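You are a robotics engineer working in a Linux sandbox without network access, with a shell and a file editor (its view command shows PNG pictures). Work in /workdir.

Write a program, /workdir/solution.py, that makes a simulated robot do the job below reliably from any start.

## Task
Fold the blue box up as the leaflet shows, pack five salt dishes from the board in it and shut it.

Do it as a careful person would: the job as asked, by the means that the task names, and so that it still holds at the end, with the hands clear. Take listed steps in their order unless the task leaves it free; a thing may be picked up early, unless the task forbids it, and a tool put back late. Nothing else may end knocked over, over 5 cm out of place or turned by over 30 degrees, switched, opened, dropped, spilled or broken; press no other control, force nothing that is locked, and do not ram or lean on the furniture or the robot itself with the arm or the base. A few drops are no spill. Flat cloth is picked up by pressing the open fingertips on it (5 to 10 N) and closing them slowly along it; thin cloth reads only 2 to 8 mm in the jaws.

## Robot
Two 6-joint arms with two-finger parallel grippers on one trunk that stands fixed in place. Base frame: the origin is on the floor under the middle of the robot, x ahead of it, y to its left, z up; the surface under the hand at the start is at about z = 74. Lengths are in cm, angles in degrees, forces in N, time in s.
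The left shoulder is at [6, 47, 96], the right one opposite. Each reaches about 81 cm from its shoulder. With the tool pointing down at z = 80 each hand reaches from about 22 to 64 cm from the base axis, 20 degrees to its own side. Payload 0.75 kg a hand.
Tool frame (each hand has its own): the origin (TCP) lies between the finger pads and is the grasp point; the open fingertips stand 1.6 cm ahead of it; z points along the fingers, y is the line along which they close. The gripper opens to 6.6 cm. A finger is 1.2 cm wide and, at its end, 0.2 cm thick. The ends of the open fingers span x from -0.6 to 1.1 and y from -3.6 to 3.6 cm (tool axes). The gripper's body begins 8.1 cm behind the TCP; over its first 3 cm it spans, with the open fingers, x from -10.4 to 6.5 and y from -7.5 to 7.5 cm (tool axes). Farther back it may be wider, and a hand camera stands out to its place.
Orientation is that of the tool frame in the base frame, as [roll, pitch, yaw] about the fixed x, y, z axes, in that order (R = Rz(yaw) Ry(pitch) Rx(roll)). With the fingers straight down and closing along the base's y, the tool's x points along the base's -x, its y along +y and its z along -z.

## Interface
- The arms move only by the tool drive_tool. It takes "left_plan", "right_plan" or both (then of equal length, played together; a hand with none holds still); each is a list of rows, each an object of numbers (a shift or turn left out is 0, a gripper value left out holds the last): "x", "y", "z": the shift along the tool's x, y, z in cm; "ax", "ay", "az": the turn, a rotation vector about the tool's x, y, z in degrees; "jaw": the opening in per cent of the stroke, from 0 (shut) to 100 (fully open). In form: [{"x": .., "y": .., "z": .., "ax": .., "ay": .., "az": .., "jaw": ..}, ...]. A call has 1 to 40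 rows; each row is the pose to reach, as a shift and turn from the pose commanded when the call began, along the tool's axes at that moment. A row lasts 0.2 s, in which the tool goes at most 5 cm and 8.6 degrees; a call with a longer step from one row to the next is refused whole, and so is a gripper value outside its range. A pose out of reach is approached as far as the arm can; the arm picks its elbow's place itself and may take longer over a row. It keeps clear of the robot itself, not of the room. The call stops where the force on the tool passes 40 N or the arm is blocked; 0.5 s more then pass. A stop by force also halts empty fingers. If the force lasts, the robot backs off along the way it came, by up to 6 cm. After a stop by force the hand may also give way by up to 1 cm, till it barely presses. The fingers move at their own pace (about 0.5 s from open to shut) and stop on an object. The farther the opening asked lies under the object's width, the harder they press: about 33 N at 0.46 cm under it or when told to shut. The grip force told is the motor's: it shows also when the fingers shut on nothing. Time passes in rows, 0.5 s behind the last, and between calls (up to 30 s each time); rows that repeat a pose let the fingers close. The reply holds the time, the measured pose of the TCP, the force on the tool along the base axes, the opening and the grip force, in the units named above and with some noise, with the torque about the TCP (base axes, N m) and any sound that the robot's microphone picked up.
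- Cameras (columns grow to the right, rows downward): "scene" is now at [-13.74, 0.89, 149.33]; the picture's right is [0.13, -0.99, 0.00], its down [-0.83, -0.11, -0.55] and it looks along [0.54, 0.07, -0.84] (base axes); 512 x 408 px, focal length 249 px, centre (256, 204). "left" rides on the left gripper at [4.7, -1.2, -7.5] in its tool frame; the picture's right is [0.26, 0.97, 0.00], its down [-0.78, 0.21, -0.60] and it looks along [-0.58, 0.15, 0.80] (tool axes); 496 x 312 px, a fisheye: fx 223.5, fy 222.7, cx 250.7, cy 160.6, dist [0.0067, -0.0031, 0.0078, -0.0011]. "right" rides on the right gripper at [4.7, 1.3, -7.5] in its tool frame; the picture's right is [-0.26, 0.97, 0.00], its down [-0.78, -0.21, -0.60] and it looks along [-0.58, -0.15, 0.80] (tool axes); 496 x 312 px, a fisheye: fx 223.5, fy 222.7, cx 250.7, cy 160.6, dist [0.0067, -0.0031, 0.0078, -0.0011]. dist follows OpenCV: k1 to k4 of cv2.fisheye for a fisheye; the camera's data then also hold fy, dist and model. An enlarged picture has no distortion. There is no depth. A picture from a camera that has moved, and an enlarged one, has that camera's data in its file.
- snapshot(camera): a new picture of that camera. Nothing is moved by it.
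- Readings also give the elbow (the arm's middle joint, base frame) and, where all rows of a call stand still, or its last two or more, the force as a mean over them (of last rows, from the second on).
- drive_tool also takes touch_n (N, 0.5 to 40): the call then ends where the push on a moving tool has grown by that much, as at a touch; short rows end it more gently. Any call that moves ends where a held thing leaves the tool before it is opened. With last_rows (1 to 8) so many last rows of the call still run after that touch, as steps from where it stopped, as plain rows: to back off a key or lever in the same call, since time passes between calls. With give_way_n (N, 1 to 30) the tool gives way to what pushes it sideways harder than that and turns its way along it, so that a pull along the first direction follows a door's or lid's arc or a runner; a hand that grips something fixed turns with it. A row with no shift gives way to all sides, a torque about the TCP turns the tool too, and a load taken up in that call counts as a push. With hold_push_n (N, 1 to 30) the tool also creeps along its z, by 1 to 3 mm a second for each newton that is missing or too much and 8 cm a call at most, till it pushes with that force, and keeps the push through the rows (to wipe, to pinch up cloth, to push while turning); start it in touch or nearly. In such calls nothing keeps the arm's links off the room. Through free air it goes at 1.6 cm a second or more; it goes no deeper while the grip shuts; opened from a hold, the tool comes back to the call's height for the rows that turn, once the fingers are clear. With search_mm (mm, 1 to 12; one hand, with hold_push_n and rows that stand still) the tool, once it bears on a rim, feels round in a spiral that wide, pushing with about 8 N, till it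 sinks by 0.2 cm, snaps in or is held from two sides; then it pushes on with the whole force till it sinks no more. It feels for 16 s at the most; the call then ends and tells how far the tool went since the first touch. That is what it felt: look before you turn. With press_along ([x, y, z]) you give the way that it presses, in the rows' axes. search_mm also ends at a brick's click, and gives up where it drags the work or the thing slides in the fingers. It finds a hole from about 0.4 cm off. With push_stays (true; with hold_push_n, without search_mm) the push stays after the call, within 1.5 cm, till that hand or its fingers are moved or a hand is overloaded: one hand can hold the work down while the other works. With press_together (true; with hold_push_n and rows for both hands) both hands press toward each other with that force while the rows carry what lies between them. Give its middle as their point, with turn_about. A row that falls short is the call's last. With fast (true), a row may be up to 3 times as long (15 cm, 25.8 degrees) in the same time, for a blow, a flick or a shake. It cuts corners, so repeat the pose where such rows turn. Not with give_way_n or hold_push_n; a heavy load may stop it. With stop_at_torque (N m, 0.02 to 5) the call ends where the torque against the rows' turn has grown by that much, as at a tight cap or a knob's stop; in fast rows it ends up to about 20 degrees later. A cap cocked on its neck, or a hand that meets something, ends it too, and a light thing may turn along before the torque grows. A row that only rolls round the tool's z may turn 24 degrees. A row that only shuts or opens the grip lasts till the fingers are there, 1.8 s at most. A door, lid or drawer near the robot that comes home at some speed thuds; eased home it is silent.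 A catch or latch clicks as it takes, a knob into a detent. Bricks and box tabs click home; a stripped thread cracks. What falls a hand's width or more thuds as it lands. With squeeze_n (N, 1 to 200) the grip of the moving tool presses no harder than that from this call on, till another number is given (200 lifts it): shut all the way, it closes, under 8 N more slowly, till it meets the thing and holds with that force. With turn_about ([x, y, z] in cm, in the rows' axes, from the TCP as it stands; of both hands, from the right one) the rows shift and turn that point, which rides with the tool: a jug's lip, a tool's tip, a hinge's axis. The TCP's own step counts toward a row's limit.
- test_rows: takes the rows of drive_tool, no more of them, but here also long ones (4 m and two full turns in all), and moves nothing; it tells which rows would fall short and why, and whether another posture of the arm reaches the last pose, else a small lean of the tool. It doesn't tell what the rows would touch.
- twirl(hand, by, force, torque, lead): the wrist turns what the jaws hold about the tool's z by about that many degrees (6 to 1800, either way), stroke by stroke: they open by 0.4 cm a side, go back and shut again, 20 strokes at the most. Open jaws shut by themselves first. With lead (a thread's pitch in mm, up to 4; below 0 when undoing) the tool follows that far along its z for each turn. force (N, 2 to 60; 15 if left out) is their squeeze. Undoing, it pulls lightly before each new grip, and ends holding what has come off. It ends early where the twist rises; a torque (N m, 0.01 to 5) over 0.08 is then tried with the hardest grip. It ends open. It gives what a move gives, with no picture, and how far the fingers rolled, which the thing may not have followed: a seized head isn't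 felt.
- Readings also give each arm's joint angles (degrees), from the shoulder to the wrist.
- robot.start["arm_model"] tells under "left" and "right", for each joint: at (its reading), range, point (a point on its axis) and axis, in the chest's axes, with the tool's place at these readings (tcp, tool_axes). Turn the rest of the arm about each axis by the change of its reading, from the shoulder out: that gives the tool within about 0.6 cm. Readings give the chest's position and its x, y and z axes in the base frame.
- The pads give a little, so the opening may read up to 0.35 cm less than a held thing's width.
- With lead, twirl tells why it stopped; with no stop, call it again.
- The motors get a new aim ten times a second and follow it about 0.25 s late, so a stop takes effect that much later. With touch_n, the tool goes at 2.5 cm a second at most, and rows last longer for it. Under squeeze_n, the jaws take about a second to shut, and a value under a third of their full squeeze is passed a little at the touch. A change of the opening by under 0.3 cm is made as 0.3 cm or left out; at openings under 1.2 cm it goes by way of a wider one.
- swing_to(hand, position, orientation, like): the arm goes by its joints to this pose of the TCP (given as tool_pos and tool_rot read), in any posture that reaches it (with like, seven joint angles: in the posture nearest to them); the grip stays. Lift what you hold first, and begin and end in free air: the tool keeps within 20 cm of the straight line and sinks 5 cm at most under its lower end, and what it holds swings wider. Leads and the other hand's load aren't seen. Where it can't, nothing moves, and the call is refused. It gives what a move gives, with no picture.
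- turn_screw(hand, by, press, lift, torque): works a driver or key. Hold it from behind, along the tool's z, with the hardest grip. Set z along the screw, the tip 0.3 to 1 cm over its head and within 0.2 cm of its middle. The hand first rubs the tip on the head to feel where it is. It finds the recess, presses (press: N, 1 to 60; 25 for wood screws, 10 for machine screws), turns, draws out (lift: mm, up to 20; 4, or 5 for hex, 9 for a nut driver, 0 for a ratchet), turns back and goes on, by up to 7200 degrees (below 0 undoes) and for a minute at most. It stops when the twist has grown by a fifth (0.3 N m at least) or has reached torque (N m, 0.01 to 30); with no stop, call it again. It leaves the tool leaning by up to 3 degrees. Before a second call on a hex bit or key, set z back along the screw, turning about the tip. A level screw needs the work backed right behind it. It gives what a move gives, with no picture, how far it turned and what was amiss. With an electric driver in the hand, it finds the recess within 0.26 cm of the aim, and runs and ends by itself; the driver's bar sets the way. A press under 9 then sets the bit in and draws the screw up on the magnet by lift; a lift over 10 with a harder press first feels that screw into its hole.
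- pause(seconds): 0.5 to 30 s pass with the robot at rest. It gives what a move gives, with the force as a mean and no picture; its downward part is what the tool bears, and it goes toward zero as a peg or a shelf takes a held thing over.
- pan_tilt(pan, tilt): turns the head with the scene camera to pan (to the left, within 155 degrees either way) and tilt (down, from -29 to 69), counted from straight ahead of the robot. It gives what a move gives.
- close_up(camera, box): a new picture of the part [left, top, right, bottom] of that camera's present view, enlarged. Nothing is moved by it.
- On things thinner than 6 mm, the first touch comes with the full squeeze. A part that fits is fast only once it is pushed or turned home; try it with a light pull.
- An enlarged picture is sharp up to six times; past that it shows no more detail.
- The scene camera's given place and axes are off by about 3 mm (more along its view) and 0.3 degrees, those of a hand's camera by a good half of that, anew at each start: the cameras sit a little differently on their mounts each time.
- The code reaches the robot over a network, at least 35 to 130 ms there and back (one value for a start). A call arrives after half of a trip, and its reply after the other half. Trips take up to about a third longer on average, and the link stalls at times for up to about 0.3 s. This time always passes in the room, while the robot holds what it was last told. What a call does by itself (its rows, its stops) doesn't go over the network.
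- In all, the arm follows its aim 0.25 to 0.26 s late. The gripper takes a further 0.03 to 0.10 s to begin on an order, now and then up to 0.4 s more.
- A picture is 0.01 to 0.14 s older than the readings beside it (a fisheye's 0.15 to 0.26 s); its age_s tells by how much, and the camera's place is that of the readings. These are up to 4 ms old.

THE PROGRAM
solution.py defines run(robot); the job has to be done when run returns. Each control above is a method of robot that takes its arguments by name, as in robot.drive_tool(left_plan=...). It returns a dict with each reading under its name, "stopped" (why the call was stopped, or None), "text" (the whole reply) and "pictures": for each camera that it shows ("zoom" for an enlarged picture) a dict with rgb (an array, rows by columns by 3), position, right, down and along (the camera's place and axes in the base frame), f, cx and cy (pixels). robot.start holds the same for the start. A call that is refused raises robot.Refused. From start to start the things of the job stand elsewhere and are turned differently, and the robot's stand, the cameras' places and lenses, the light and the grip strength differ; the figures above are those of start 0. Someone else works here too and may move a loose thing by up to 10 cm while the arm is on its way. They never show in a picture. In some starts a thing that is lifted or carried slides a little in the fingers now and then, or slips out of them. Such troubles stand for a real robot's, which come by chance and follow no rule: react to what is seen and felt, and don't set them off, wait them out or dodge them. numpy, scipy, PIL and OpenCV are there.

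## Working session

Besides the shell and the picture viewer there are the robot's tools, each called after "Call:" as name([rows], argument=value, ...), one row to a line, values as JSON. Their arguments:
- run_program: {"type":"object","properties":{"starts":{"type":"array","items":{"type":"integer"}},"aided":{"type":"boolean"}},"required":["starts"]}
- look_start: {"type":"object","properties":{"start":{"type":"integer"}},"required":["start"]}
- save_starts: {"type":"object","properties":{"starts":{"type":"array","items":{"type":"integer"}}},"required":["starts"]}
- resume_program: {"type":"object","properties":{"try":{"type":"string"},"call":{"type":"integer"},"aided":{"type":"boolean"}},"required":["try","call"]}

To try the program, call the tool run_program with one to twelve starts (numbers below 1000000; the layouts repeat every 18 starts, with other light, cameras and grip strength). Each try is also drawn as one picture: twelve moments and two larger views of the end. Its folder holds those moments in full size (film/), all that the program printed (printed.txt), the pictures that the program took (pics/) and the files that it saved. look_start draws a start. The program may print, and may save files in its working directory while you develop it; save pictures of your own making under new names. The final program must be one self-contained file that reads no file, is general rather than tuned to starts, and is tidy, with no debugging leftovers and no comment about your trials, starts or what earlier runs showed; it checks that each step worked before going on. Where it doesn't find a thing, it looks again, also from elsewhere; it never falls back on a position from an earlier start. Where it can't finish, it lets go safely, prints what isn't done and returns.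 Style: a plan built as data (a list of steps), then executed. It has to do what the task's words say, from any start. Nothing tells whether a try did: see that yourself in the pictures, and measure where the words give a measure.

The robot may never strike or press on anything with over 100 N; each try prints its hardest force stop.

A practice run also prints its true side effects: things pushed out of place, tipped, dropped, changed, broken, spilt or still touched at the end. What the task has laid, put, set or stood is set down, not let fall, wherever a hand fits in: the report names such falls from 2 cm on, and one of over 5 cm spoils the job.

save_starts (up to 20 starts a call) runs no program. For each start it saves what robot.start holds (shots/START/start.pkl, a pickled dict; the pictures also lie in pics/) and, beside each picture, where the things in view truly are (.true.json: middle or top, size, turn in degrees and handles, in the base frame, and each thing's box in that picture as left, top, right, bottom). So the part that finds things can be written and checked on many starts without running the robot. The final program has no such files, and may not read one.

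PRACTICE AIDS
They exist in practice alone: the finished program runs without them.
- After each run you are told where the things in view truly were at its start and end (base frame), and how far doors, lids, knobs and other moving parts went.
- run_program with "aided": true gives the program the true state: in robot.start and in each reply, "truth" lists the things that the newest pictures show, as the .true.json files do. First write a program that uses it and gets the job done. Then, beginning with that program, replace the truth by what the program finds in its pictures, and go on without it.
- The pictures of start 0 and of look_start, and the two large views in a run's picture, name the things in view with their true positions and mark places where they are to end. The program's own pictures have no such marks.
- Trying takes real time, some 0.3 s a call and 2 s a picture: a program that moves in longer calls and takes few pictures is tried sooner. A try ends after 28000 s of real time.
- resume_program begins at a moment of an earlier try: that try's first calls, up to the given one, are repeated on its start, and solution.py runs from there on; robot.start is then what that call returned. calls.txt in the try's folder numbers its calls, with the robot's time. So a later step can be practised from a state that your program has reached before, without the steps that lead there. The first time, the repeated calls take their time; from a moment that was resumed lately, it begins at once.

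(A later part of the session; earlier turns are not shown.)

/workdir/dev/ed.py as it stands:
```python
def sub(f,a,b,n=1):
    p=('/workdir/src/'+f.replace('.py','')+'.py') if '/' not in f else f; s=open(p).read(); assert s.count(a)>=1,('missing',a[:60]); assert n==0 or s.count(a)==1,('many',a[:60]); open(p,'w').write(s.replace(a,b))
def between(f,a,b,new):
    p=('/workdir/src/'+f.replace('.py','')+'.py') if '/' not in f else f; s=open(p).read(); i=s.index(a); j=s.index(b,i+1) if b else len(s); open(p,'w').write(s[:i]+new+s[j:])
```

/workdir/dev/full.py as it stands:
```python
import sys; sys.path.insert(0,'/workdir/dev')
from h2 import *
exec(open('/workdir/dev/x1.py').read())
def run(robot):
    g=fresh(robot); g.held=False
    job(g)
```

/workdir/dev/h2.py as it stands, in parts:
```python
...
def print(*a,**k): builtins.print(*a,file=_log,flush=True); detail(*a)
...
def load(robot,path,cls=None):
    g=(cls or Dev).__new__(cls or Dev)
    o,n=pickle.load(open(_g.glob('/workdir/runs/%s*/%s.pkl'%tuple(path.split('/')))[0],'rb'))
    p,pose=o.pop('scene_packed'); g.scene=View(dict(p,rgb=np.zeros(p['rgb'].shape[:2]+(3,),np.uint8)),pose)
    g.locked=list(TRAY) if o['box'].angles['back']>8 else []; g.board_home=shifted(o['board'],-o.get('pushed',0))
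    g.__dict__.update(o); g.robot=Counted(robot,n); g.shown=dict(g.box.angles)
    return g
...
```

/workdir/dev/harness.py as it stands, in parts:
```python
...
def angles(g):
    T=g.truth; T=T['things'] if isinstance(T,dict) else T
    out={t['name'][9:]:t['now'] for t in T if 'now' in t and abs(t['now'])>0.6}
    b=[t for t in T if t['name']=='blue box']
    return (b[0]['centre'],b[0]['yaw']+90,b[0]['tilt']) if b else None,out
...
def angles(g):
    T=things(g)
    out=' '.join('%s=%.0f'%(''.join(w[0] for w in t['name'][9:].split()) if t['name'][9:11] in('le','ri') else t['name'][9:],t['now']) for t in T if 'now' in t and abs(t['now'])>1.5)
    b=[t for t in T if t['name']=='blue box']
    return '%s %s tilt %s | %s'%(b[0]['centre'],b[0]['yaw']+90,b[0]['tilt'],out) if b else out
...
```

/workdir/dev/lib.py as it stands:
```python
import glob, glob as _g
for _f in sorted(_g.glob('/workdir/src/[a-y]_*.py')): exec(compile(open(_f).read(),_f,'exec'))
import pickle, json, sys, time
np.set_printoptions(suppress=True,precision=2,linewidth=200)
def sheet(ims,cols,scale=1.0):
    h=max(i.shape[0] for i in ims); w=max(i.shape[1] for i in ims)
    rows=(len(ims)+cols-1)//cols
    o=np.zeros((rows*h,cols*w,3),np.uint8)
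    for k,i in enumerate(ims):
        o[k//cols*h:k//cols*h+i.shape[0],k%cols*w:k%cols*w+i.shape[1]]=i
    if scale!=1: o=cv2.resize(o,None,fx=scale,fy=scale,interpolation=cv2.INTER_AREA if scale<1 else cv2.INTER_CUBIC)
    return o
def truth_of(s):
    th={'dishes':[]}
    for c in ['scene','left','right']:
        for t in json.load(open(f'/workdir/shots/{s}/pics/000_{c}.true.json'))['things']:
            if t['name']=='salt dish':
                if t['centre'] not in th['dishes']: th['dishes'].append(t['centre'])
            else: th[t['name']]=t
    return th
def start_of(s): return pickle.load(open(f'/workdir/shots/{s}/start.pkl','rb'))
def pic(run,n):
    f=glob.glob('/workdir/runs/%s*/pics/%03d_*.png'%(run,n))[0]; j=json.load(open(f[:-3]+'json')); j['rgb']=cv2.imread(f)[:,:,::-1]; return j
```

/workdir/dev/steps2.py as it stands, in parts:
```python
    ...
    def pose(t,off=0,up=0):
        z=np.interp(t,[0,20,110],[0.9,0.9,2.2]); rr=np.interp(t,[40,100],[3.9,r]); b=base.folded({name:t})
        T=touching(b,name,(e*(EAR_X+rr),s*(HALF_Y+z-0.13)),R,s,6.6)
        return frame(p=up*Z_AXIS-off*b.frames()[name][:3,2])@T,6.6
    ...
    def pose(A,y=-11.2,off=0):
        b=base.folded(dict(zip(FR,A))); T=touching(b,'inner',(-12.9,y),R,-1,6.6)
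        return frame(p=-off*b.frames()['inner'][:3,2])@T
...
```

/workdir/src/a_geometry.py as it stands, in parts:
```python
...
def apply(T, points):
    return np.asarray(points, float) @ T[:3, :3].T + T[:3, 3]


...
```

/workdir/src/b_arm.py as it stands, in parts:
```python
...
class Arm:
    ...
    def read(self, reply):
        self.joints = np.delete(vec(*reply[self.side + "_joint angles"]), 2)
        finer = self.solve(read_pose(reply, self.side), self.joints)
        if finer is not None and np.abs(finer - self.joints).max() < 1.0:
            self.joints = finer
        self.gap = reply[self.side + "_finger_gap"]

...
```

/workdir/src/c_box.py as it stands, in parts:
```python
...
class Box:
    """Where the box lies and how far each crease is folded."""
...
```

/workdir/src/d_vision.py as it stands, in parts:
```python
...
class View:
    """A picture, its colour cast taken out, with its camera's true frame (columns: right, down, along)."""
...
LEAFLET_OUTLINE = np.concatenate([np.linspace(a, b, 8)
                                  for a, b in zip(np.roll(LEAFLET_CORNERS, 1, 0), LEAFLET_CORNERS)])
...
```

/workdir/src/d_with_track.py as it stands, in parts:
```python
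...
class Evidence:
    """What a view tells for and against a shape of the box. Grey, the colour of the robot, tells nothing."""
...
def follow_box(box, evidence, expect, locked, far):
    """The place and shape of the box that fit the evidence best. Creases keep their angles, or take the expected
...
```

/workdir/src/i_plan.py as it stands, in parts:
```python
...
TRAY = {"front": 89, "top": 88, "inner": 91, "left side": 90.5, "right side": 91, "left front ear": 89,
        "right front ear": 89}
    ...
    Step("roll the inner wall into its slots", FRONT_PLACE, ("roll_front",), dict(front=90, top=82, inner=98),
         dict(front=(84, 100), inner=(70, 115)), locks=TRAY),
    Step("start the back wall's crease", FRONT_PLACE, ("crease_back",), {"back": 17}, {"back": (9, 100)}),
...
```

```bash
cd /workdir && cat src/f_bench.py src/c_box.py
```

```text
# ---------------------------------------------------------------- the work bench

# A piece of work for one hand: the ways in, through the work and out again, and the panels that it may touch.
Stroke = namedtuple("Stroke", "enter work leave touched")
ROOMY = 1.0         # a posture with this clearance is taken without a further search


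def all_ways(stroke):
    return stroke.enter + stroke.work + stroke.leave


def flipped(stroke, turn):
    """The same stroke with the hand turned about its fingers."""
    def flip(ways):
        return [way._replace(pose=way.pose @ frame(rot_z(turn))) for way in ways]

    return Stroke(flip(stroke.enter), flip(stroke.work), flip(stroke.leave), stroke.touched)


class Moved(Trouble):
    """A thing is no longer where the step was planned for."""


class Cramped(Trouble):
    """A hand has no room for its work where the box is now."""


class Bench(Watcher):
    """Hands that find their way among the things on the table."""

    def __init__(self, robot):
        super().__init__(robot)
        self.holding = dict.fromkeys(SIDES)     # the way at which a hand presses on the card
        self.caution = 0.0                      # further room that is wanted after a move was blocked

    def here(self, side):
        arm = self.arms[side]
        return Way(arm.tip(arm.goal), arm.opening)

    def room(self, side, ways, other=None, touched=(), needed=-np.inf, guard=ARM_GUARD):
        return clearance(self.arms[side], ways, self.table, self.things, other, touched, needed, guard)

    def choose(self, side, make, variants, other=None, enough=ROOMY, least=-0.3):
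        """The first variant whose stroke has room enough, else the one with the most.
        The other arm goes through its cloud only while this one is at its work."""
        best = (least, None)
        for variant in variants:
            stroke = make(*variant)
            room = self.room(side, stroke.enter + stroke.leave, other, stroke.touched, best[0], guard=0.0)
            if room > best[0]:
                room = min(room, self.room(side, stroke.work, other, stroke.touched, best[0]))
            if room > best[0]:
                best = room, variant
            if room >= min(enough + self.caution, AMPLE):
                break
        if best[1] is None:
            raise Cramped(f"the {side} hand has no room for its work")
        self.note(side, make.__name__, best)
        return best[1]

    def above(self, way, height=7.0):
        """The same way with the lower fingertip lifted to a height over the table."""
        lowest = way.pose[2, 3] - abs(way.pose[2, 1]) * way.gap / 2
        return Way(shifted(way.pose, max(1.0, self.table + height - lowest) * Z_AXIS), way.gap, box=way.box)

    def route(self, side, goal):
        """The roomiest of some routes through the air, with its clearance."""
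        arm, start = self.arms[side], self.here(side)
        q0, q1 = arm.goal, arm.joints_for(goal.pose)
        other = arm_cloud(self.arms[OTHER[side]], [self.here(OTHER[side])])
        count = int(max(apart(start.pose, goal.pose)[0] / 2.5, np.abs(q1 - q0).max() / 8)) + 3
        best = (-np.inf, None)
        for lift, straight in product((0, 4, 9, 15), (1, 0)):
            ways = []
            for t in np.linspace(0, 1, count + 1)[1:]:
                pose = arm.tip(q0 + t * (q1 - q0))
                line = start.pose[:3, 3] + t * (goal.pose[:3, 3] - start.pose[:3, 3])
                rise = lift * min(1, 4 * t, 4 - 4 * t) * Z_AXIS
                ways.append(Way(shifted(pose, straight * (line - pose[:3, 3]) + rise), goal.gap, box=self.box))
            room = self.room(side, ways[:-1], other, needed=best[0])
            if room > best[0]:
                best = room, ways
            if room >= ROOMY:
                break
        return best

    def travel(self, side, goal):
        self.let_go(side)
        room, ways = self.route(side, goal)
        if room < 0.3 and not self.holding[OTHER[side]]:
            self.park(OTHER[side])
            room, ways = self.route(side, goal)
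        if room < -0.3:
            raise Cramped(f"the {side} hand finds no way through")
        self.go(side, ways, speed=14)

    def box_stays(self):
        """Look again; tells whether the box is still where the plan took it to be."""
        planned = self.box.pose
        self.look()
        distance, angle = apart(planned, self.box.pose)
        return distance < 1.2 and angle < 5

    def approach(self, side, goal):
        self.travel(side, goal)
        if not self.box_stays():
            raise Moved("the box keeps moving")

    def park(self, side):
        """Take a hand out of the way, and out of the scene camera's view of the box."""
        s = SIGN[side]
        goal = Way(frame(hand(-30 * s), (36, 48 * s, self.table + 17)), self.arms[side].opening)
        if apart(self.here(side).pose, goal.pose)[0] > 1:
            self.let_go(side)
            self.go(side, self.route(side, goal)[1], speed=14)

    def park_both(self):
        for side in reversed(SIDES):
            self.park(side)

    # -------------------------------------------- holding the card down

    def pressing(self, x, y, heading, lean, bank, gap, boxes, touched, z=CARD):
        """Fingertips on the card that lies on the table, while the box takes the given shapes."""
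        pose = frame(self.box.hand(heading, lean, bank), self.box.at(x, y, z))
        pose = shifted(pose, (pose[2, 3] - apply(pose, hand_points(gap))[:, 2].min()) * Z_AXIS)
        down = Way(pose, gap, box=self.box)
        return Stroke([self.above(down), self.above(down, z + 1.0)],
                      [down._replace(box=box) for box in boxes], [], touched)

    def press(self, side, stroke, force):
        other = arm_cloud(self.arms[OTHER[side]], [self.here(OTHER[side])])
        if self.room(side, [way._replace(box=None) for way in stroke.enter], other) < ROOMY:
            self.park(OTHER[side])
        self.approach(side, stroke.enter[0])
        self.go(side, stroke.enter[1:], settle=1)
        down = stroke.work[0]
        self.go(side, [down, Way(down.pose, down.gap, -force * Z_AXIS)], speed=2, mode=PRESSING)
        self.holding[side] = stroke

    def let_go(self, side):
        stroke, self.holding[side] = self.holding[side], None
        if stroke:
            self.go(side, stroke.enter[::-1], speed=12, mode=PRESSING)

    def bearing(self, side, point):
        """The way from an arm's shoulder to a point, in degrees from the box's x."""
        way = (point - self.arms[side].shoulder) @ self.box.pose[:3, :3]
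        return np.degrees(np.arctan2(way[1], way[0]))

    def hold_for(self, worker, stroke, spots, panels=(), force=15.0):
        """Let the other hand hold the card down at the first of the spots that leaves room for the stroke."""
        side, touched = OTHER[worker], ("floor", *panels)
        other = arm_cloud(self.arms[worker], all_ways(stroke)[::2] + stroke.work[-1:])
        boxes = [way.box for way in stroke.work[::-4]]
        now = self.holding[side]
        if now and now.touched == touched and min(
                np.linalg.norm(now.work[0].pose[:3, 3] - self.box.at(*spot, CARD)) for spot in spots) < 1.5:
            if self.room(side, [now.work[0]._replace(box=box) for box in boxes], other, touched) >= 0.7 * ROOMY:
                return

        def holder(gap, spot, turn, lean):
            return self.pressing(*spot, self.bearing(side, self.box.at(*spot, 0)) + turn, lean, 0, gap, boxes, touched)

        variant = self.choose(side, holder,
                              product((STROKE, 3.5), spots, (0, 25, -25, 50, -50), (12, 24, 30, 36, 42, 0)), other)
        self.let_go(worker)
        self.press(side, holder(*variant), force)

    # -------------------------------------------- folding with one finger

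    def finger_way(self, box, name, spot, R, which, gap=STROKE, off=0.0):
        """One finger at a panel's outer face, or `off` from it, and above the table."""
        pose = shifted(touching(box, name, spot, R, which, gap), -off * box.frames()[name][:3, 2])
        lowest = apply(pose, finger(which, gap)[:14])[:, 2].min()
        return Way(shifted(pose, max(0.0, self.table + 0.2 - lowest) * Z_AXIS), gap, box=box)

    def begin(self, side, make, variant, speed=10.0):
        """Bring a hand to the start of its work, by a last look from close above it."""
        self.approach(side, make(*variant).enter[0])
        stroke = make(*variant)
        self.go(side, stroke.enter, speed=speed, settle=1)
        return stroke

    def pinch(self, side, way):
        self.go(side, [way], mode=PRESSING, dwell=2)
        if self.arms[side].gap < 0.08:
            raise Blocked("the fingers shut on nothing")

    def perform(self, side, make, variant, wait, speed=4.0):
        stroke = self.begin(side, make, variant)
        if stroke.work[0].gap == 0:
            self.pinch(side, stroke.work[0])
        self.go(side, stroke.work, speed=speed, mode=LOADED)
        self.wait(wait)
        self.check(side)
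        self.go(side, stroke.leave, speed=8, mode=LOADED)

    def retreat(self, side):
        """Let go of whatever a hand has, and draw it back along its fingers and up."""
        if self.holding[side]:
            return self.let_go(side)
        arm = self.arms[side]
        now = Way(arm.tip(), min(STROKE, arm.gap + 1.2))
        arm.goal = arm.joints
        back = Way(now.pose @ frame(p=(0, 0, -4)), now.gap)
        ways = [way for way in (now, back, self.above(back, 12)) if self.room(side, [way]) > -0.5]
        self.go(side, ways or [now], speed=6, mode=PRESSING)

    def back_off(self):
        """Both hands retreat; if one finds the other in its way, it tries again after it."""
        waiting = list(reversed(SIDES))
        for side in waiting * 2:
            with suppress(Trouble, self.robot.Refused):
                if side in waiting:
                    self.retreat(side)
                    waiting.remove(side)
# ---------------------------------------------------------------- the box
# Box axes: x from the front wall to the lid, y to the left, z up; the origin is on the table under the floor's middle.

CARD = 0.27
HALF_X, HALF_Y, WALL = 6.14, 13.15, 3.95
EAR_X, FRONT_EAR_END, BACK_EAR_END = 5.85, 10.78, 10.45
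SIDE_TOP, TOP_END, INNER_END, TAB_END = 17.0, 10.7, 14.37, 14.67
LID_END, LID_Y, TUCK_END, WING_END = 21.25, 12.72, 24.35, 15.75
BEND_X = HALF_X + WALL


def mirrored(half):
    return half + [(x, -y) for x, y in reversed(half)]


def make_panels():
    """name: (parent, point on the crease, axis of the fold, outline on the flat blank)"""
    panels = {
        "floor": (None, (0, 0), (0, 1), mirrored([(-HALF_X, HALF_Y), (HALF_X, HALF_Y)])),
        "front": ("floor", (-HALF_X, 0), (0, 1), mirrored([(-BEND_X, HALF_Y), (-HALF_X, HALF_Y)])),
        "top": ("front", (-BEND_X, 0), (0, 1), mirrored([(-TOP_END, 12.8), (-BEND_X, 12.8)])),
        "inner": ("top", (-TOP_END, 0), (0, 1), mirrored([(-INNER_END, 5.45), (-TAB_END, 5.6), (-TAB_END, 8.8),
                                                          (-INNER_END, 8.95), (-INNER_END, 12.5), (-TOP_END, 12.8)])),
        "back": ("floor", (HALF_X, 0), (0, -1), mirrored([(HALF_X, HALF_Y), (BEND_X, HALF_Y)])),
        "lid": ("back", (BEND_X, 0), (0, -1), mirrored([(BEND_X, LID_Y), (LID_END, LID_Y)])),
        "tuck": ("lid", (LID_END, 0), (0, -1), mirrored([(LID_END, 12.15), (TUCK_END, 11.0)])),
    }
    for side, s in SIGN.items():
        for name, parent, point, axis, outline in (
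                ("side", "floor", (0, HALF_Y), (s, 0),
                 [(-EAR_X, HALF_Y), (-EAR_X, SIDE_TOP), (EAR_X, SIDE_TOP), (EAR_X, HALF_Y)]),
                ("front ear", side + " side", (-EAR_X, 15), (0, 1),
                 [(-EAR_X, 13.45), (-FRONT_EAR_END, 13.45), (-FRONT_EAR_END, 15.8), (-8.95, 16.8), (-EAR_X, 16.8)]),
                ("back ear", side + " side", (EAR_X, 15), (0, -1),
                 [(EAR_X, 16.8), (8.5, 16.8), (BACK_EAR_END, 15.8), (BACK_EAR_END, 13.45), (EAR_X, 13.45)]),
                ("wing", "lid", (15, LID_Y), (s, 0),
                 [(10.65, LID_Y), (10.75, 13.3), (11.2, 13.95), (12.2, 14.8), (13.95, WING_END), (19.45, WING_END),
                  (20.6, LID_Y)])):
            panels[side + " " + name] = (parent, (point[0], s * point[1]), axis, [(x, s * y) for x, y in outline][::s])
    return panels


PANELS = make_panels()
CREASES = list(PANELS)[1:]
GRID = 20


def panel_masks():
    masks = np.zeros((len(PANELS), 44 * GRID, 38 * GRID), np.uint8)
    for mask, (_, _, _, outline) in zip(masks, PANELS.values()):
        corners = (np.array(outline) + (17, 19)) * GRID - 0.5
        cv2.fillPoly(mask, [np.round(corners[:, ::-1] * 16).astype(np.int32)], 1, shift=4)
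    return masks.astype(bool)


PANEL_MASKS = panel_masks()


def on_panel(name, points):
    """Which of these points of the flat blank lie within a panel's outline."""
    mask = PANEL_MASKS[list(PANELS).index(name)]
    cell = np.floor(np.clip((points[:, :2] + (17, 19)) * GRID, 0, np.array(mask.shape) - 1)).astype(int)
    return mask[cell[:, 0], cell[:, 1]]


def panel_points(name):
    """Points along a panel's outline and across its face."""
    corners = np.c_[PANELS[name][3], np.full(len(PANELS[name][3]), CARD / 2)]
    rim = [np.linspace(a, b, int(np.linalg.norm(b - a) / 0.7) + 1, endpoint=False)
           for a, b in zip(corners, np.roll(corners, -1, 0))]
    grid = np.array(list(product(np.arange(-15, 25, 1.3), np.arange(-16.9, 17, 1.3), [CARD / 2])))
    return np.concatenate(rim + [grid[on_panel(name, grid)]])


PANEL_POINTS = {name: panel_points(name) for name in PANELS}


class Box:
    """Where the box lies and how far each crease is folded."""

    def __init__(self, pose, angles=None):
        self.pose = pose
        self.angles = dict(angles or dict.fromkeys(CREASES, 0.0))

    def folded(self, angles):
        return Box(self.pose, {**self.angles, **angles})

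    def frames(self):
        """For each panel, the frame that takes it from the flat blank to the room."""
        frames = {"floor": self.pose}
        for name in CREASES:
            parent, point, axis, _ = PANELS[name]
            frames[name] = frames[parent] @ about(vec(*point, CARD / 2), self.angles[name] * vec(*axis, 0))
        return frames

    def stack(self):
        return np.array(list(self.frames().values()))

    def at(self, *point):
        return apply(self.pose, point)

    def hand(self, heading, lean=0.0, bank=0.0):
        return self.pose[:3, :3] @ hand(heading, lean, bank)

    def tipped(self, name, angle):
        """The box turned about one of the floor's creases, with that panel left lying on the table."""
        _, point, axis, _ = PANELS[name]
        turn = about(vec(*point, CARD / 2), -angle * vec(*axis, 0))
        return Box(self.pose @ turn, {**self.angles, name: angle})

    def points(self, skip=()):
        """Points of all panels, and which of them belong to the panels in `skip`."""
        frames = self.frames()
        return (np.concatenate([apply(frames[name], p) for name, p in PANEL_POINTS.items()]),
                np.concatenate([np.full(len(p), name in skip) for name, p in PANEL_POINTS.items()]))
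```

```bash
cd /workdir && cat dev/x1.py && cp dev/full.py solution.py
```

```text
def job(g):
    try: g.work_through(PLAN)
    except Exception: print(traceback.format_exc()[-900:])
    print('cpu %.0f of %.0f'%(getattr(g,'cpu',0),time.process_time()))
```

Call:
run_program(starts=[111], aided=true)

```text
start 111: the program ran to its end; ended at 1113 s after 519 calls; force stops 1, the hardest at 40 N; side effects: none; picture: runs/127_start111/film.png
truly, at the start (base frame, cm): blue box middle [32.8, -27.5, 74.1], turned -71.0 degrees; salt dish middle [31.7, 6.1, 76.4], turned 66.0 degrees; blue box inside top [32.9, -27.4, 74.3], turned -71.0 degrees; salt dish middle [45.8, 8.2, 76.4], turned 66.0 degrees; salt dish middle [46.4, -0.4, 76.4], turned 66.0 degrees; salt dish middle [38.4, 11.4, 76.4], turned 66.0 degrees; salt dish middle [39.1, 2.8, 76.4], turned 66.0 degrees; board middle [40.6, 6.3, 74.6], turned 66.0 degrees; blue box back wall middle [40.5, -24.9, 74.1], turned to -0.0 degrees (shut 90.0, open 0.0); blue box left back ear middle [35.6, -10.6, 74.1], turned to 0.0 degrees (shut 90.0, open 0.0); blue box left side middle [27.9, -13.2, 74.1], turned to 0.0 degrees (shut 90.0, open 0.0); blue box lid middle [47.7, -22.5, 74.1], turned to -0.0 degrees (shut 90.0, open 0.0); blue box left lid wing middle [43.4, -9.0, 74.1], turned to 0.0 degrees (shut 90.0, open 0.0); blue box front wall middle [25.1, -30.1, 74.1], turned to -0.0 degrees (shut 90.0, open 0.0); blue box left front ear middle [20.1, -15.8, 74.1], turned to 0.0 degrees (shut 90.0, open 0.0); blue box lid flap middle [54.5, -20.2, 74.1], turned to -0.0 degrees (shut 90.0, open 0.0)
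truly, at the end (base frame, cm): blue box middle [31.6, -20.0, 74.2], turned -88.0 degrees; salt dish middle [33.2, 5.9, 76.4], turned 74.0 degrees; blue box inside top [31.8, -20.0, 74.3], turned -88.0 degrees; salt dish middle [46.8, 9.7, 76.4], turned 74.0 degrees; salt dish middle [48.5, 1.3, 76.4], turned 73.0 degrees; salt dish middle [39.2, 12.0, 76.4], turned 74.0 degrees; salt dish middle [40.9, 3.6, 76.4], turned 74.0 degrees; blue box right side middle [32.1, -33.1, 76.1], turned to 91.8 degrees (shut 90.0, open 0.0); blue box right back ear middle [37.9, -30.6, 76.0], turned to 88.8 degrees (shut 90.0, open 0.0); blue box right lid wing middle [48.1, -33.5, 74.2], turned to 0.6 degrees (shut 90.0, open 0.0); orange t-shirt middle [56.4, 33.2, 77.2], its own corners (two of the hem, then the upper outer ends) [[55.9, 41.1, 74.1], [56.9, 33.9, 74.1], [46.6, 28.2, 74.1], [64.1, 38.7, 74.1]], the middle of its top edge [54.2, 24.8, 74.5], 21% lying open; blue box wall top middle [25.8, -20.2, 78.1], turned to 88.2 degrees (shut 90.0, open 0.0); blue box inner wall middle [26.2, -20.2, 76.2], turned to 90.7 degrees (shut 90.0, open 0.0); blue box back wall middle [39.8, -19.7, 74.2], turned to -0.0 degrees (shut 90.0, open 0.0); blue box front wall middle [25.5, -20.2, 76.1], turned to 89.2 degrees (shut 90.0, open 0.0); blue box lid middle [47.4, -19.4, 74.2], turned to -0.0 degrees (shut 90.0, open 0.0)
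truly, parts that move: blue box back wall turns from 90 (shut) to 0 (open) degrees: -0 at the start, -0.4 to 8 on the way, -0 at the end; blue box left back ear turns from 90 (shut) to 0 (open) degrees: 0 at the start, -71.7 to 149 on the way, 87.7 at the end; blue box left side turns from 90 (shut) to 0 (open) degrees: 0 at the start, 0 to 158.3 on the way, 89.7 at the end; blue box lid turns from 90 (shut) to 0 (open) degrees: -0 at the start, -0.1 to 0.4 on the way, -0 at the end; blue box left lid wing turns from 90 (shut) to 0 (open) degrees: 0 at the start, 0 to 23.6 on the way, 6.4 at the end; blue box front wall turns from 90 (shut) to 0 (open) degrees: -0 at the start, -0.1 to 90.9 on the way, 89.2 at the end; blue box left front ear turns from 90 (shut) to 0 (open) degrees: 0 at the start, -71.8 to 148.5 on the way, 89.5 at the end; blue box lid flap turns from 90 (shut) to 0 (open) degrees: -0 at the start, -0 to 0.2 on the way, 0.2 at the end
```

```bash
cd /workdir && cp old/solution_126.py solution.py; cut -c1-200 runs/127_start111/log.txt | tail -70; ls runs/127_start111/*.pkl | tail -40 | tr '\n' ' '
```

```text
   box (33.0 -27.7 18) board [41.  6.] 66.0 leaflet [ 63. -20.] 10.0 5
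0.push_board c48
   dishes 5+0 err 0.7
   BOARD ERR 8.2 0
   wished [3.6 8. ] board [44.5 13.5] 66.0 true [40.6, 6.3] 66.0
1.peel_side c57
  [65] (32.7 -21.6 18) 
  [94] rs=24
2.fold_side c94
  [106] rs=53
3.crease_by_lever c106
  [117] (34.3 -16.9 3) 
  [124] (34.2 -16.8 3) 
  [137] (33.9 -16.6 4) ls=23 lw=10 ERR lw -2/10
4.fold_side c137
  NOTE 149 r3 l force
  [158] (34.0 -17.2 4) ls=93 lfe=-40 lbe=-40
5.fold_side c158
  [178] rs=95 rfe=-43 rbe=-43
6.fold_ear c178
  [181] (33.7 -16.9 4) 
  [198] rs=92 rbe=90 ERR rbe 96/90
7.fold_ear c198
  [212] rfe=74
  [225] rfe=87
8.fold_ear c225
  [228]  ERR lw -2/10
  [234] lw=0
  [245] lfe=58
  [258] ls=89 lfe=88
9.fold_ear c258
  [262] (33.4 -16.5 5) 
  [277] lw=5 ERR lw -8/5
  [288] lbe=88
10.crease_by_lever c288
  [292] (35.6 -19.1 -29) 
  [320] front=22
11.raise_front c320
  [336] front=44
12.roll_front c336
  NOTE 354  click, click
  [361] front=89 top=80 inner=99 ERR top 56/80 front 79/89
   right roll -0.1 [0, -7.0, -20]
   left holder -0.0 [6.6, [6.3, 9.0], -25, 36]
   trouble the tabs do not click into their slots
  [392] top=84 inner=95 ERR top 106/84 lw -4/6 inner 69/95
  [395]  ERR top 110/84 inner 47/95
   right roll -0.1 [0, -7.0, -5]
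   trouble the tabs do not click into their slots
  [426] top=89 inner=90 ERR top 82/89
  [429]  ERR top 50/89 inner 110/90 front 80/89
   right roll 0.0 [0, -7.0, -5]
  [431]  ERR top 50/89 inner 110/90
   trouble the tabs do not click into their slots
   right roll 0.3 [0, -7.0, -5]
   trouble the tabs do not click into their slots
  [496]  ERR top 76/88 front 77/89
Could not roll the inner wall into its slots: the tabs do not click into their slots.
24.push_board c498
   dishes 5+0 
   BOARD ERR 5.9 4
   wished [-2.3 -5.3] board [43.  9.] 74.0 true [43.9, 15.0] 70.0
  [509] (32.6 -18.8 5) 
   wished [-0.7 -2.4] board [42.  7.] 74.0 true  None
  [519] (31.8 -20.2 2) 
Not done: roll the inner wall into its slots; start the back wall's crease; raise the back wall; fold the lid's right wing; fold the lid's left wing; fold the lid's flap; pack dish 1; pack dish 2; pac
cpu 58 of 82
runs/127_start111/d0320.pkl runs/127_start111/d0322.pkl runs/127_start111/d0327.pkl runs/127_start111/d0336.pkl runs/127_start111/d0339.pkl runs/127_start111/d0345.pkl runs/127_start111/d0361.pkl runs/127_start111/d0364.pkl runs/127_start111/d0369.pkl runs/127_start111/d0392.pkl runs/127_start111/d0395.pkl runs/127_start111/d0397.pkl runs/127_start111/d0402.pkl runs/127_start111/d0426.pkl runs/127_start111/d0429.pkl runs/127_start111/d0431.pkl runs/127_start111/d0435.pkl runs/127_start111/d0459.pkl runs/127_start111/d0462.pkl runs/127_start111/d0464.pkl runs/127_start111/d0469.pkl runs/127_start111/d0493.pkl runs/127_start111/d0496.pkl runs/127_start111/d0509.pkl runs/127_start111/d0510.pkl runs/127_start111/d0519.pkl runs/127_start111/s00.pkl runs/127_start111/s01.pkl runs/127_start111/s02.pkl runs/127_start111/s03.pkl runs/127_start111/s04.pkl runs/127_start111/s05.pkl runs/127_start111/s06.pkl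 runs/127_start111/s07.pkl runs/127_start111/s08.pkl runs/127_start111/s09.pkl runs/127_start111/s10.pkl runs/127_start111/s11.pkl runs/127_start111/s12.pkl runs/127_start111/s24.pkl 
```

```bash
cd /workdir && cat > dev/rolls.py <<'E'
exec(open('/workdir/dev/lib.py').read())
rows=[]
for f in sorted(glob.glob('/workdir/runs/1[0-9][0-9]_*/d0*.pkl')+glob.glob('/workdir/runs/09[0-9]_*/d0*.pkl')):
    try: d=pickle.load(open(f,'rb'))
    except Exception as e: continue
    if not d.get('step','').startswith('roll') or not d['expect']: continue
    A=d['true'][1]
    print(f.split('/')[-2],f[-8:-4],'true',[round(A[n]) if n in d['known'] else None for n in ('front','top','inner')],'exp',[round(d['expect'][n]) for n in ('front','top','inner')],len(d['views']))
E
python3 dev/rolls.py > v/rolls.txt; wc -l v/rolls.txt; grep -v "true \[8[89], \(7[5-9]\|8[0-9]\|9[0-9]\), \(8[5-9]\|9[0-9]\|10[0-9]\)\]" v/rolls.txt | head -80
```

```text
142 v/rolls.txt
094_start4 0432 true [None, 93, None] exp [90, 82, 98] 3
094_start4 0437 true [None, 93, None] exp [90, 82, 98] 3
099_start29 0330 true [None, 80, 99] exp [90, 82, 98] 3
102_start40 0306 true [None, 81, 98] exp [90, 82, 98] 3
102_start41 0349 true [None, 56, 38] exp [90, 82, 98] 3
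102_start41 0406 true [None, None, 39] exp [90, 82, 98] 3
102_start41 0453 true [None, None, 41] exp [90, 82, 98] 3
102_start41 0522 true [None, None, 44] exp [90, 82, 98] 3
102_start41 0527 true [None, None, 44] exp [90, 82, 98] 3
102_start46 0373 true [52, 40, 2] exp [90, 82, 98] 3
102_start52 0352 true [52, 56, 41] exp [90, 82, 98] 3
102_start52 0374 true [None, 56, 41] exp [90, 82, 98] 3
102_start52 0441 true [None, None, 46] exp [90, 82, 98] 3
102_start52 0477 true [None, 56, 46] exp [90, 82, 98] 3
104_start41 0376 true [None, 56, 39] exp [90, 82, 98] 3
111_start46 0450 true [54, 29, 24] exp [52, 48, 20] 3
111_start46 0568 true [35, 24, 46] exp [52, 48, 20] 3
111_start46 0596 true [None, 30, 56] exp [52, 48, 20] 3
113_start41 0352 true [52, 56, 23] exp [52, 48, 20] 3
113_start41 0412 true [53, 35, 18] exp [52, 48, 20] 3
113_start41 0449 true [50, 48, 24] exp [52, 48, 20] 3
113_start41 0483 true [51, 48, 24] exp [52, 48, 20] 3
113_start41 0518 true [52, 48, 24] exp [52, 48, 20] 3
114_start41 0352 true [52, 56, 24] exp [52, 48, 20] 3
115_start56 0375 true [None, 81, 98] exp [52, 48, 20] 3
122_start106 0349 true [None, 38, 71] exp [52, 48, 20] 3
122_start106 0352 true [52, 38, 71] exp [52, 48, 20] 1
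122_start106 0383 true [None, 38, 71] exp [52, 48, 20] 3
122_start106 0386 true [52, 38, 71] exp [52, 48, 20] 1
122_start106 0416 true [None, 38, 71] exp [52, 48, 20] 3
122_start106 0419 true [52, 38, 71] exp [52, 48, 20] 1
122_start106 0450 true [None, 38, 71] exp [52, 48, 20] 3
122_start106 0453 true [52, 38, 71] exp [52, 48, 20] 1
122_start106 0484 true [None, 38, 71] exp [52, 48, 20] 3
122_start106 0487 true [52, 38, 71] exp [52, 48, 20] 1
122_start75 0394 true [None, 19, 58] exp [52, 48, 20] 3
122_start75 0399 true [None, 19, 58] exp [52, 48, 20] 3
122_start75 0402 true [52, 19, 58] exp [52, 48, 20] 1
122_start75 0419 true [None, 21, 58] exp [52, 48, 20] 3
122_start75 0422 true [52, 21, 58] exp [52, 48, 20] 1
122_start75 0453 true [53, 26, 58] exp [52, 48, 20] 3
122_start75 0456 true [53, 26, 58] exp [52, 48, 20] 1
122_start75 0496 true [None, 34, 71] exp [52, 48, 20] 3
122_start75 0499 true [53, 34, 71] exp [52, 48, 20] 1
122_start94 0382 true [None, 41, 70] exp [52, 48, 20] 3
122_start94 0385 true [52, 41, 70] exp [52, 48, 20] 1
122_start94 0416 true [None, 41, 71] exp [52, 48, 20] 3
122_start94 0419 true [52, 41, 71] exp [52, 48, 20] 1
122_start94 0450 true [None, 41, 71] exp [52, 48, 20] 3
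122_start94 0453 true [52, 41, 71] exp [52, 48, 20] 1
122_start94 0484 true [None, 41, 71] exp [52, 48, 20] 3
122_start94 0487 true [52, 41, 71] exp [52, 48, 20] 1
122_start94 0519 true [None, 41, 71] exp [52, 48, 20] 3
122_start94 0522 true [52, 41, 71] exp [52, 48, 20] 1
123_start94 0412 true [None, 37, 71] exp [52, 48, 20] 3
123_start94 0415 true [52, 37, 71] exp [52, 48, 20] 1
127_start111 0426 true [None, 89, 90] exp [52, 48, 20] 3
127_start111 0459 true [None, 87, 92] exp [52, 48, 20] 3
```

```bash
cd /workdir && cat > dev/rolls2.py <<'E'
exec(open('/workdir/dev/lib.py').read())
from multiprocessing import Pool
def one(f):
    try: d=pickle.load(open(f,'rb'))
    except Exception as e: return
    if not d.get('step','').startswith('roll') or not d['expect'] or 'things' not in d: return
    A=d['true'][1]; prior=Box(*d['prior'])
    views=[View(p,pose) for p,pose in d['views']]
    ev=[Evidence(v,prior.pose[:3,3],apply(d['things'][1],LEAFLET_OUTLINE)) for v in views]
    b=follow_box(prior,ev,d['expect'],[],False)
    N=('front','top','inner')
    return (f.split('/')[-2],f[-8:-4],[round(A[n]) if n in d['known'] else None for n in N],[round(d['expect'][n]) for n in N],[round(b.angles[n]) for n in N],len(views))
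if __name__=='__main__':
    fs=sorted(glob.glob('/workdir/runs/1[0-9][0-9]_*/d0*.pkl')+glob.glob('/workdir/runs/09[0-9]_*/d0*.pkl'))
    with Pool(4) as p: R=[r for r in p.map(one,fs,20) if r]
    pickle.dump(R,open('/workdir/v/rolls.pkl','wb'))
    lock=[r for r in R if (r[2][2] or 0)>80 or (r[2][1] or 0)>75]; un=[r for r in R if r not in lock]
    print('locked',len(lock)); 
    for r in lock:
        if r[4][0]<87 or abs(sum(r[4])-268)>20 or r[4][2]<75: print(r)
    print('unlocked',len(un))
    for r in un:
        if r[4][0]>57 or sum(r[4])>170 or r[3][0]>80: print(r)
E
nproc; export OMP_NUM_THREADS=1 OPENBLAS_NUM_THREADS=1; time python3 dev/rolls2.py
```

```text
2
locked 91
('090_start13', '0413', [89, 80, 99], [90, 82, 98], [86, 77, 98], 3)
('094_start21', '0377', [89, 79, 99], [90, 82, 98], [87, 73, 80], 3)
('094_start4', '0359', [89, 81, 98], [90, 82, 98], [87, 68, 82], 3)
('099_start25', '0352', [89, 79, 100], [90, 82, 98], [88, 63, 87], 3)
('099_start45', '0323', [89, 81, 98], [90, 82, 98], [88, 76, 74], 3)
('102_start36', '0358', [89, 80, 99], [90, 82, 98], [90, 75, 74], 3)
('102_start39', '0338', [89, 81, 97], [90, 82, 98], [87, 74, 77], 3)
('102_start40', '0306', [None, 81, 98], [90, 82, 98], [90, 56, 92], 3)
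('112_start46', '0377', [89, 81, 98], [90, 82, 98], [87, 54, 96], 3)
('115_start55', '0306', [89, 79, 100], [90, 82, 98], [90, 53, 94], 3)
('115_start56', '0319', [89, 80, 99], [90, 82, 98], [86, -9, 23], 3)
('115_start56', '0345', [89, 80, 98], [52, 48, 20], [83, -8, 24], 3)
('115_start56', '0375', [None, 81, 98], [52, 48, 20], [86, 85, 101], 3)
('115_start58', '0323', [89, 80, 98], [90, 82, 98], [90, 47, 100], 3)
('115_start59', '0320', [89, 80, 99], [90, 82, 98], [79, 61, 101], 3)
('115_start61', '0356', [89, 81, 98], [90, 82, 98], [90, 59, 90], 3)
('115_start63', '0331', [89, 79, 99], [90, 82, 98], [86, -9, 23], 3)
('115_start64', '0361', [89, 79, 100], [90, 82, 98], [88, 55, 94], 3)
('115_start66', '0370', [89, 79, 100], [90, 82, 98], [76, 85, 77], 3)
('115_start67', '0403', [89, 81, 98], [90, 82, 98], [88, 55, 96], 3)
('115_start67', '0413', [89, 81, 98], [90, 82, 98], [88, 70, 80], 3)
('115_start70', '0283', [89, 79, 100], [90, 82, 98], [86, -10, 104], 3)
('118_start54', '0354', [89, 80, 99], [90, 82, 98], [87, 57, 95], 3)
('118_start55', '0324', [89, 79, 100], [90, 82, 98], [90, 54, 93], 3)
('118_start59', '0345', [89, 79, 99], [90, 82, 98], [90, 53, 96], 3)
('118_start72', '0343', [89, 80, 99], [90, 82, 98], [90, 55, 94], 3)
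('118_start73', '0339', [89, 80, 99], [90, 82, 98], [88, 53, 98], 3)
('118_start76', '0341', [89, 80, 99], [90, 82, 98], [88, 53, 95], 3)
('118_start82', '0358', [89, 79, 100], [90, 82, 98], [89, 49, 97], 3)
('122_start78', '0335', [89, 80, 99], [90, 82, 98], [88, 59, 90], 3)
('122_start81', '0330', [89, 80, 98], [90, 82, 98], [88, 56, 93], 3)
('122_start83', '0377', [89, 82, 96], [90, 82, 98], [87, 56, 93], 3)
('122_start86', '0396', [89, 79, 100], [90, 82, 98], [88, 57, 93], 3)
('122_start87', '0324', [89, 80, 99], [90, 82, 98], [89, 54, 94], 3)
('122_start88', '0336', [89, 78, 100], [90, 82, 98], [87, 70, 80], 3)
('124_start102', '0357', [89, 79, 99], [90, 82, 98], [87, 56, 96], 3)
('124_start106', '0346', [89, 80, 99], [90, 82, 98], [89, 72, 77], 3)
('124_start77', '0330', [89, 79, 100], [90, 82, 98], [89, 57, 92], 3)
('124_start80', '0323', [89, 79, 99], [90, 82, 98], [90, 54, 94], 3)
('124_start89', '0416', [89, 82, 97], [90, 82, 98], [90, 60, 89], 3)
('124_start90', '0356', [89, 79, 100], [90, 82, 98], [90, 54, 94], 3)
('124_start91', '0345', [89, 80, 99], [90, 82, 98], [90, 54, 95], 3)
('124_start92', '0346', [89, 79, 100], [90, 82, 98], [87, 72, 78], 3)
('124_start93', '0372', [89, 79, 100], [90, 82, 98], [88, 55, 94], 3)
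('124_start94', '0361', [89, 81, 98], [90, 82, 98], [88, 58, 91], 3)
('124_start95', '0344', [89, 79, 99], [90, 82, 98], [89, 54, 94], 3)
('127_start111', '0361', [89, 80, 99], [90, 82, 98], [79, 56, 104], 3)
('127_start111', '0392', [89, 84, 95], [52, 48, 20], [87, 106, 69], 3)
('127_start111', '0395', [89, 84, 95], [52, 48, 20], [83, 110, 47], 1)
('127_start111', '0429', [89, 89, 90], [52, 48, 20], [80, 50, 110], 1)
('127_start111', '0459', [None, 87, 92], [52, 48, 20], [86, 109, 65], 3)
('127_start111', '0462', [89, 87, 92], [52, 48, 20], [83, 110, 47], 1)
('127_start111', '0496', [89, 88, 91], [52, 48, 20], [77, 76, 87], 1)
unlocked 51
('102_start41', '0349', [None, 56, 38], [90, 82, 98], [48, 75, 20], 3)
('102_start41', '0406', [None, None, 39], [90, 82, 98], [45, 76, 18], 3)
('102_start41', '0453', [None, None, 41], [90, 82, 98], [46, 65, 30], 3)
('102_start41', '0522', [None, None, 44], [90, 82, 98], [51, 63, 37], 3)
('102_start41', '0527', [None, None, 44], [90, 82, 98], [52, 61, 38], 3)
('102_start46', '0373', [52, 40, 2], [90, 82, 98], [90, 108, 100], 3)
('102_start52', '0352', [52, 56, 41], [90, 82, 98], [49, 79, 18], 3)
('102_start52', '0374', [None, 56, 41], [90, 82, 98], [48, 76, 22], 3)
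('102_start52', '0441', [None, None, 46], [90, 82, 98], [49, 75, 22], 3)
('102_start52', '0477', [None, 56, 46], [90, 82, 98], [52, 61, 39], 3)
('104_start41', '0376', [None, 56, 39], [90, 82, 98], [48, 89, 6], 3)
real	3m34.650s
user	6m29.481s
sys	0m2.248s
```

```bash
cd /workdir && cp -r src old/src_126 && python3 - <<'E'
exec(open('/workdir/dev/ed.py').read())
sub('i_plan','''         dict(front=(84, 100), inner=(70, 115)), locks=TRAY),''','''         {"front": (70, 100)}, locks=TRAY),''')
E
grep -n -A1 "roll the inner" src/i_plan.py; cp dev/full.py solution.py
```

```text
50:    Step("roll the inner wall into its slots", FRONT_PLACE, ("roll_front",), dict(front=90, top=82, inner=98),
51-         {"front": (70, 100)}, locks=TRAY),
```

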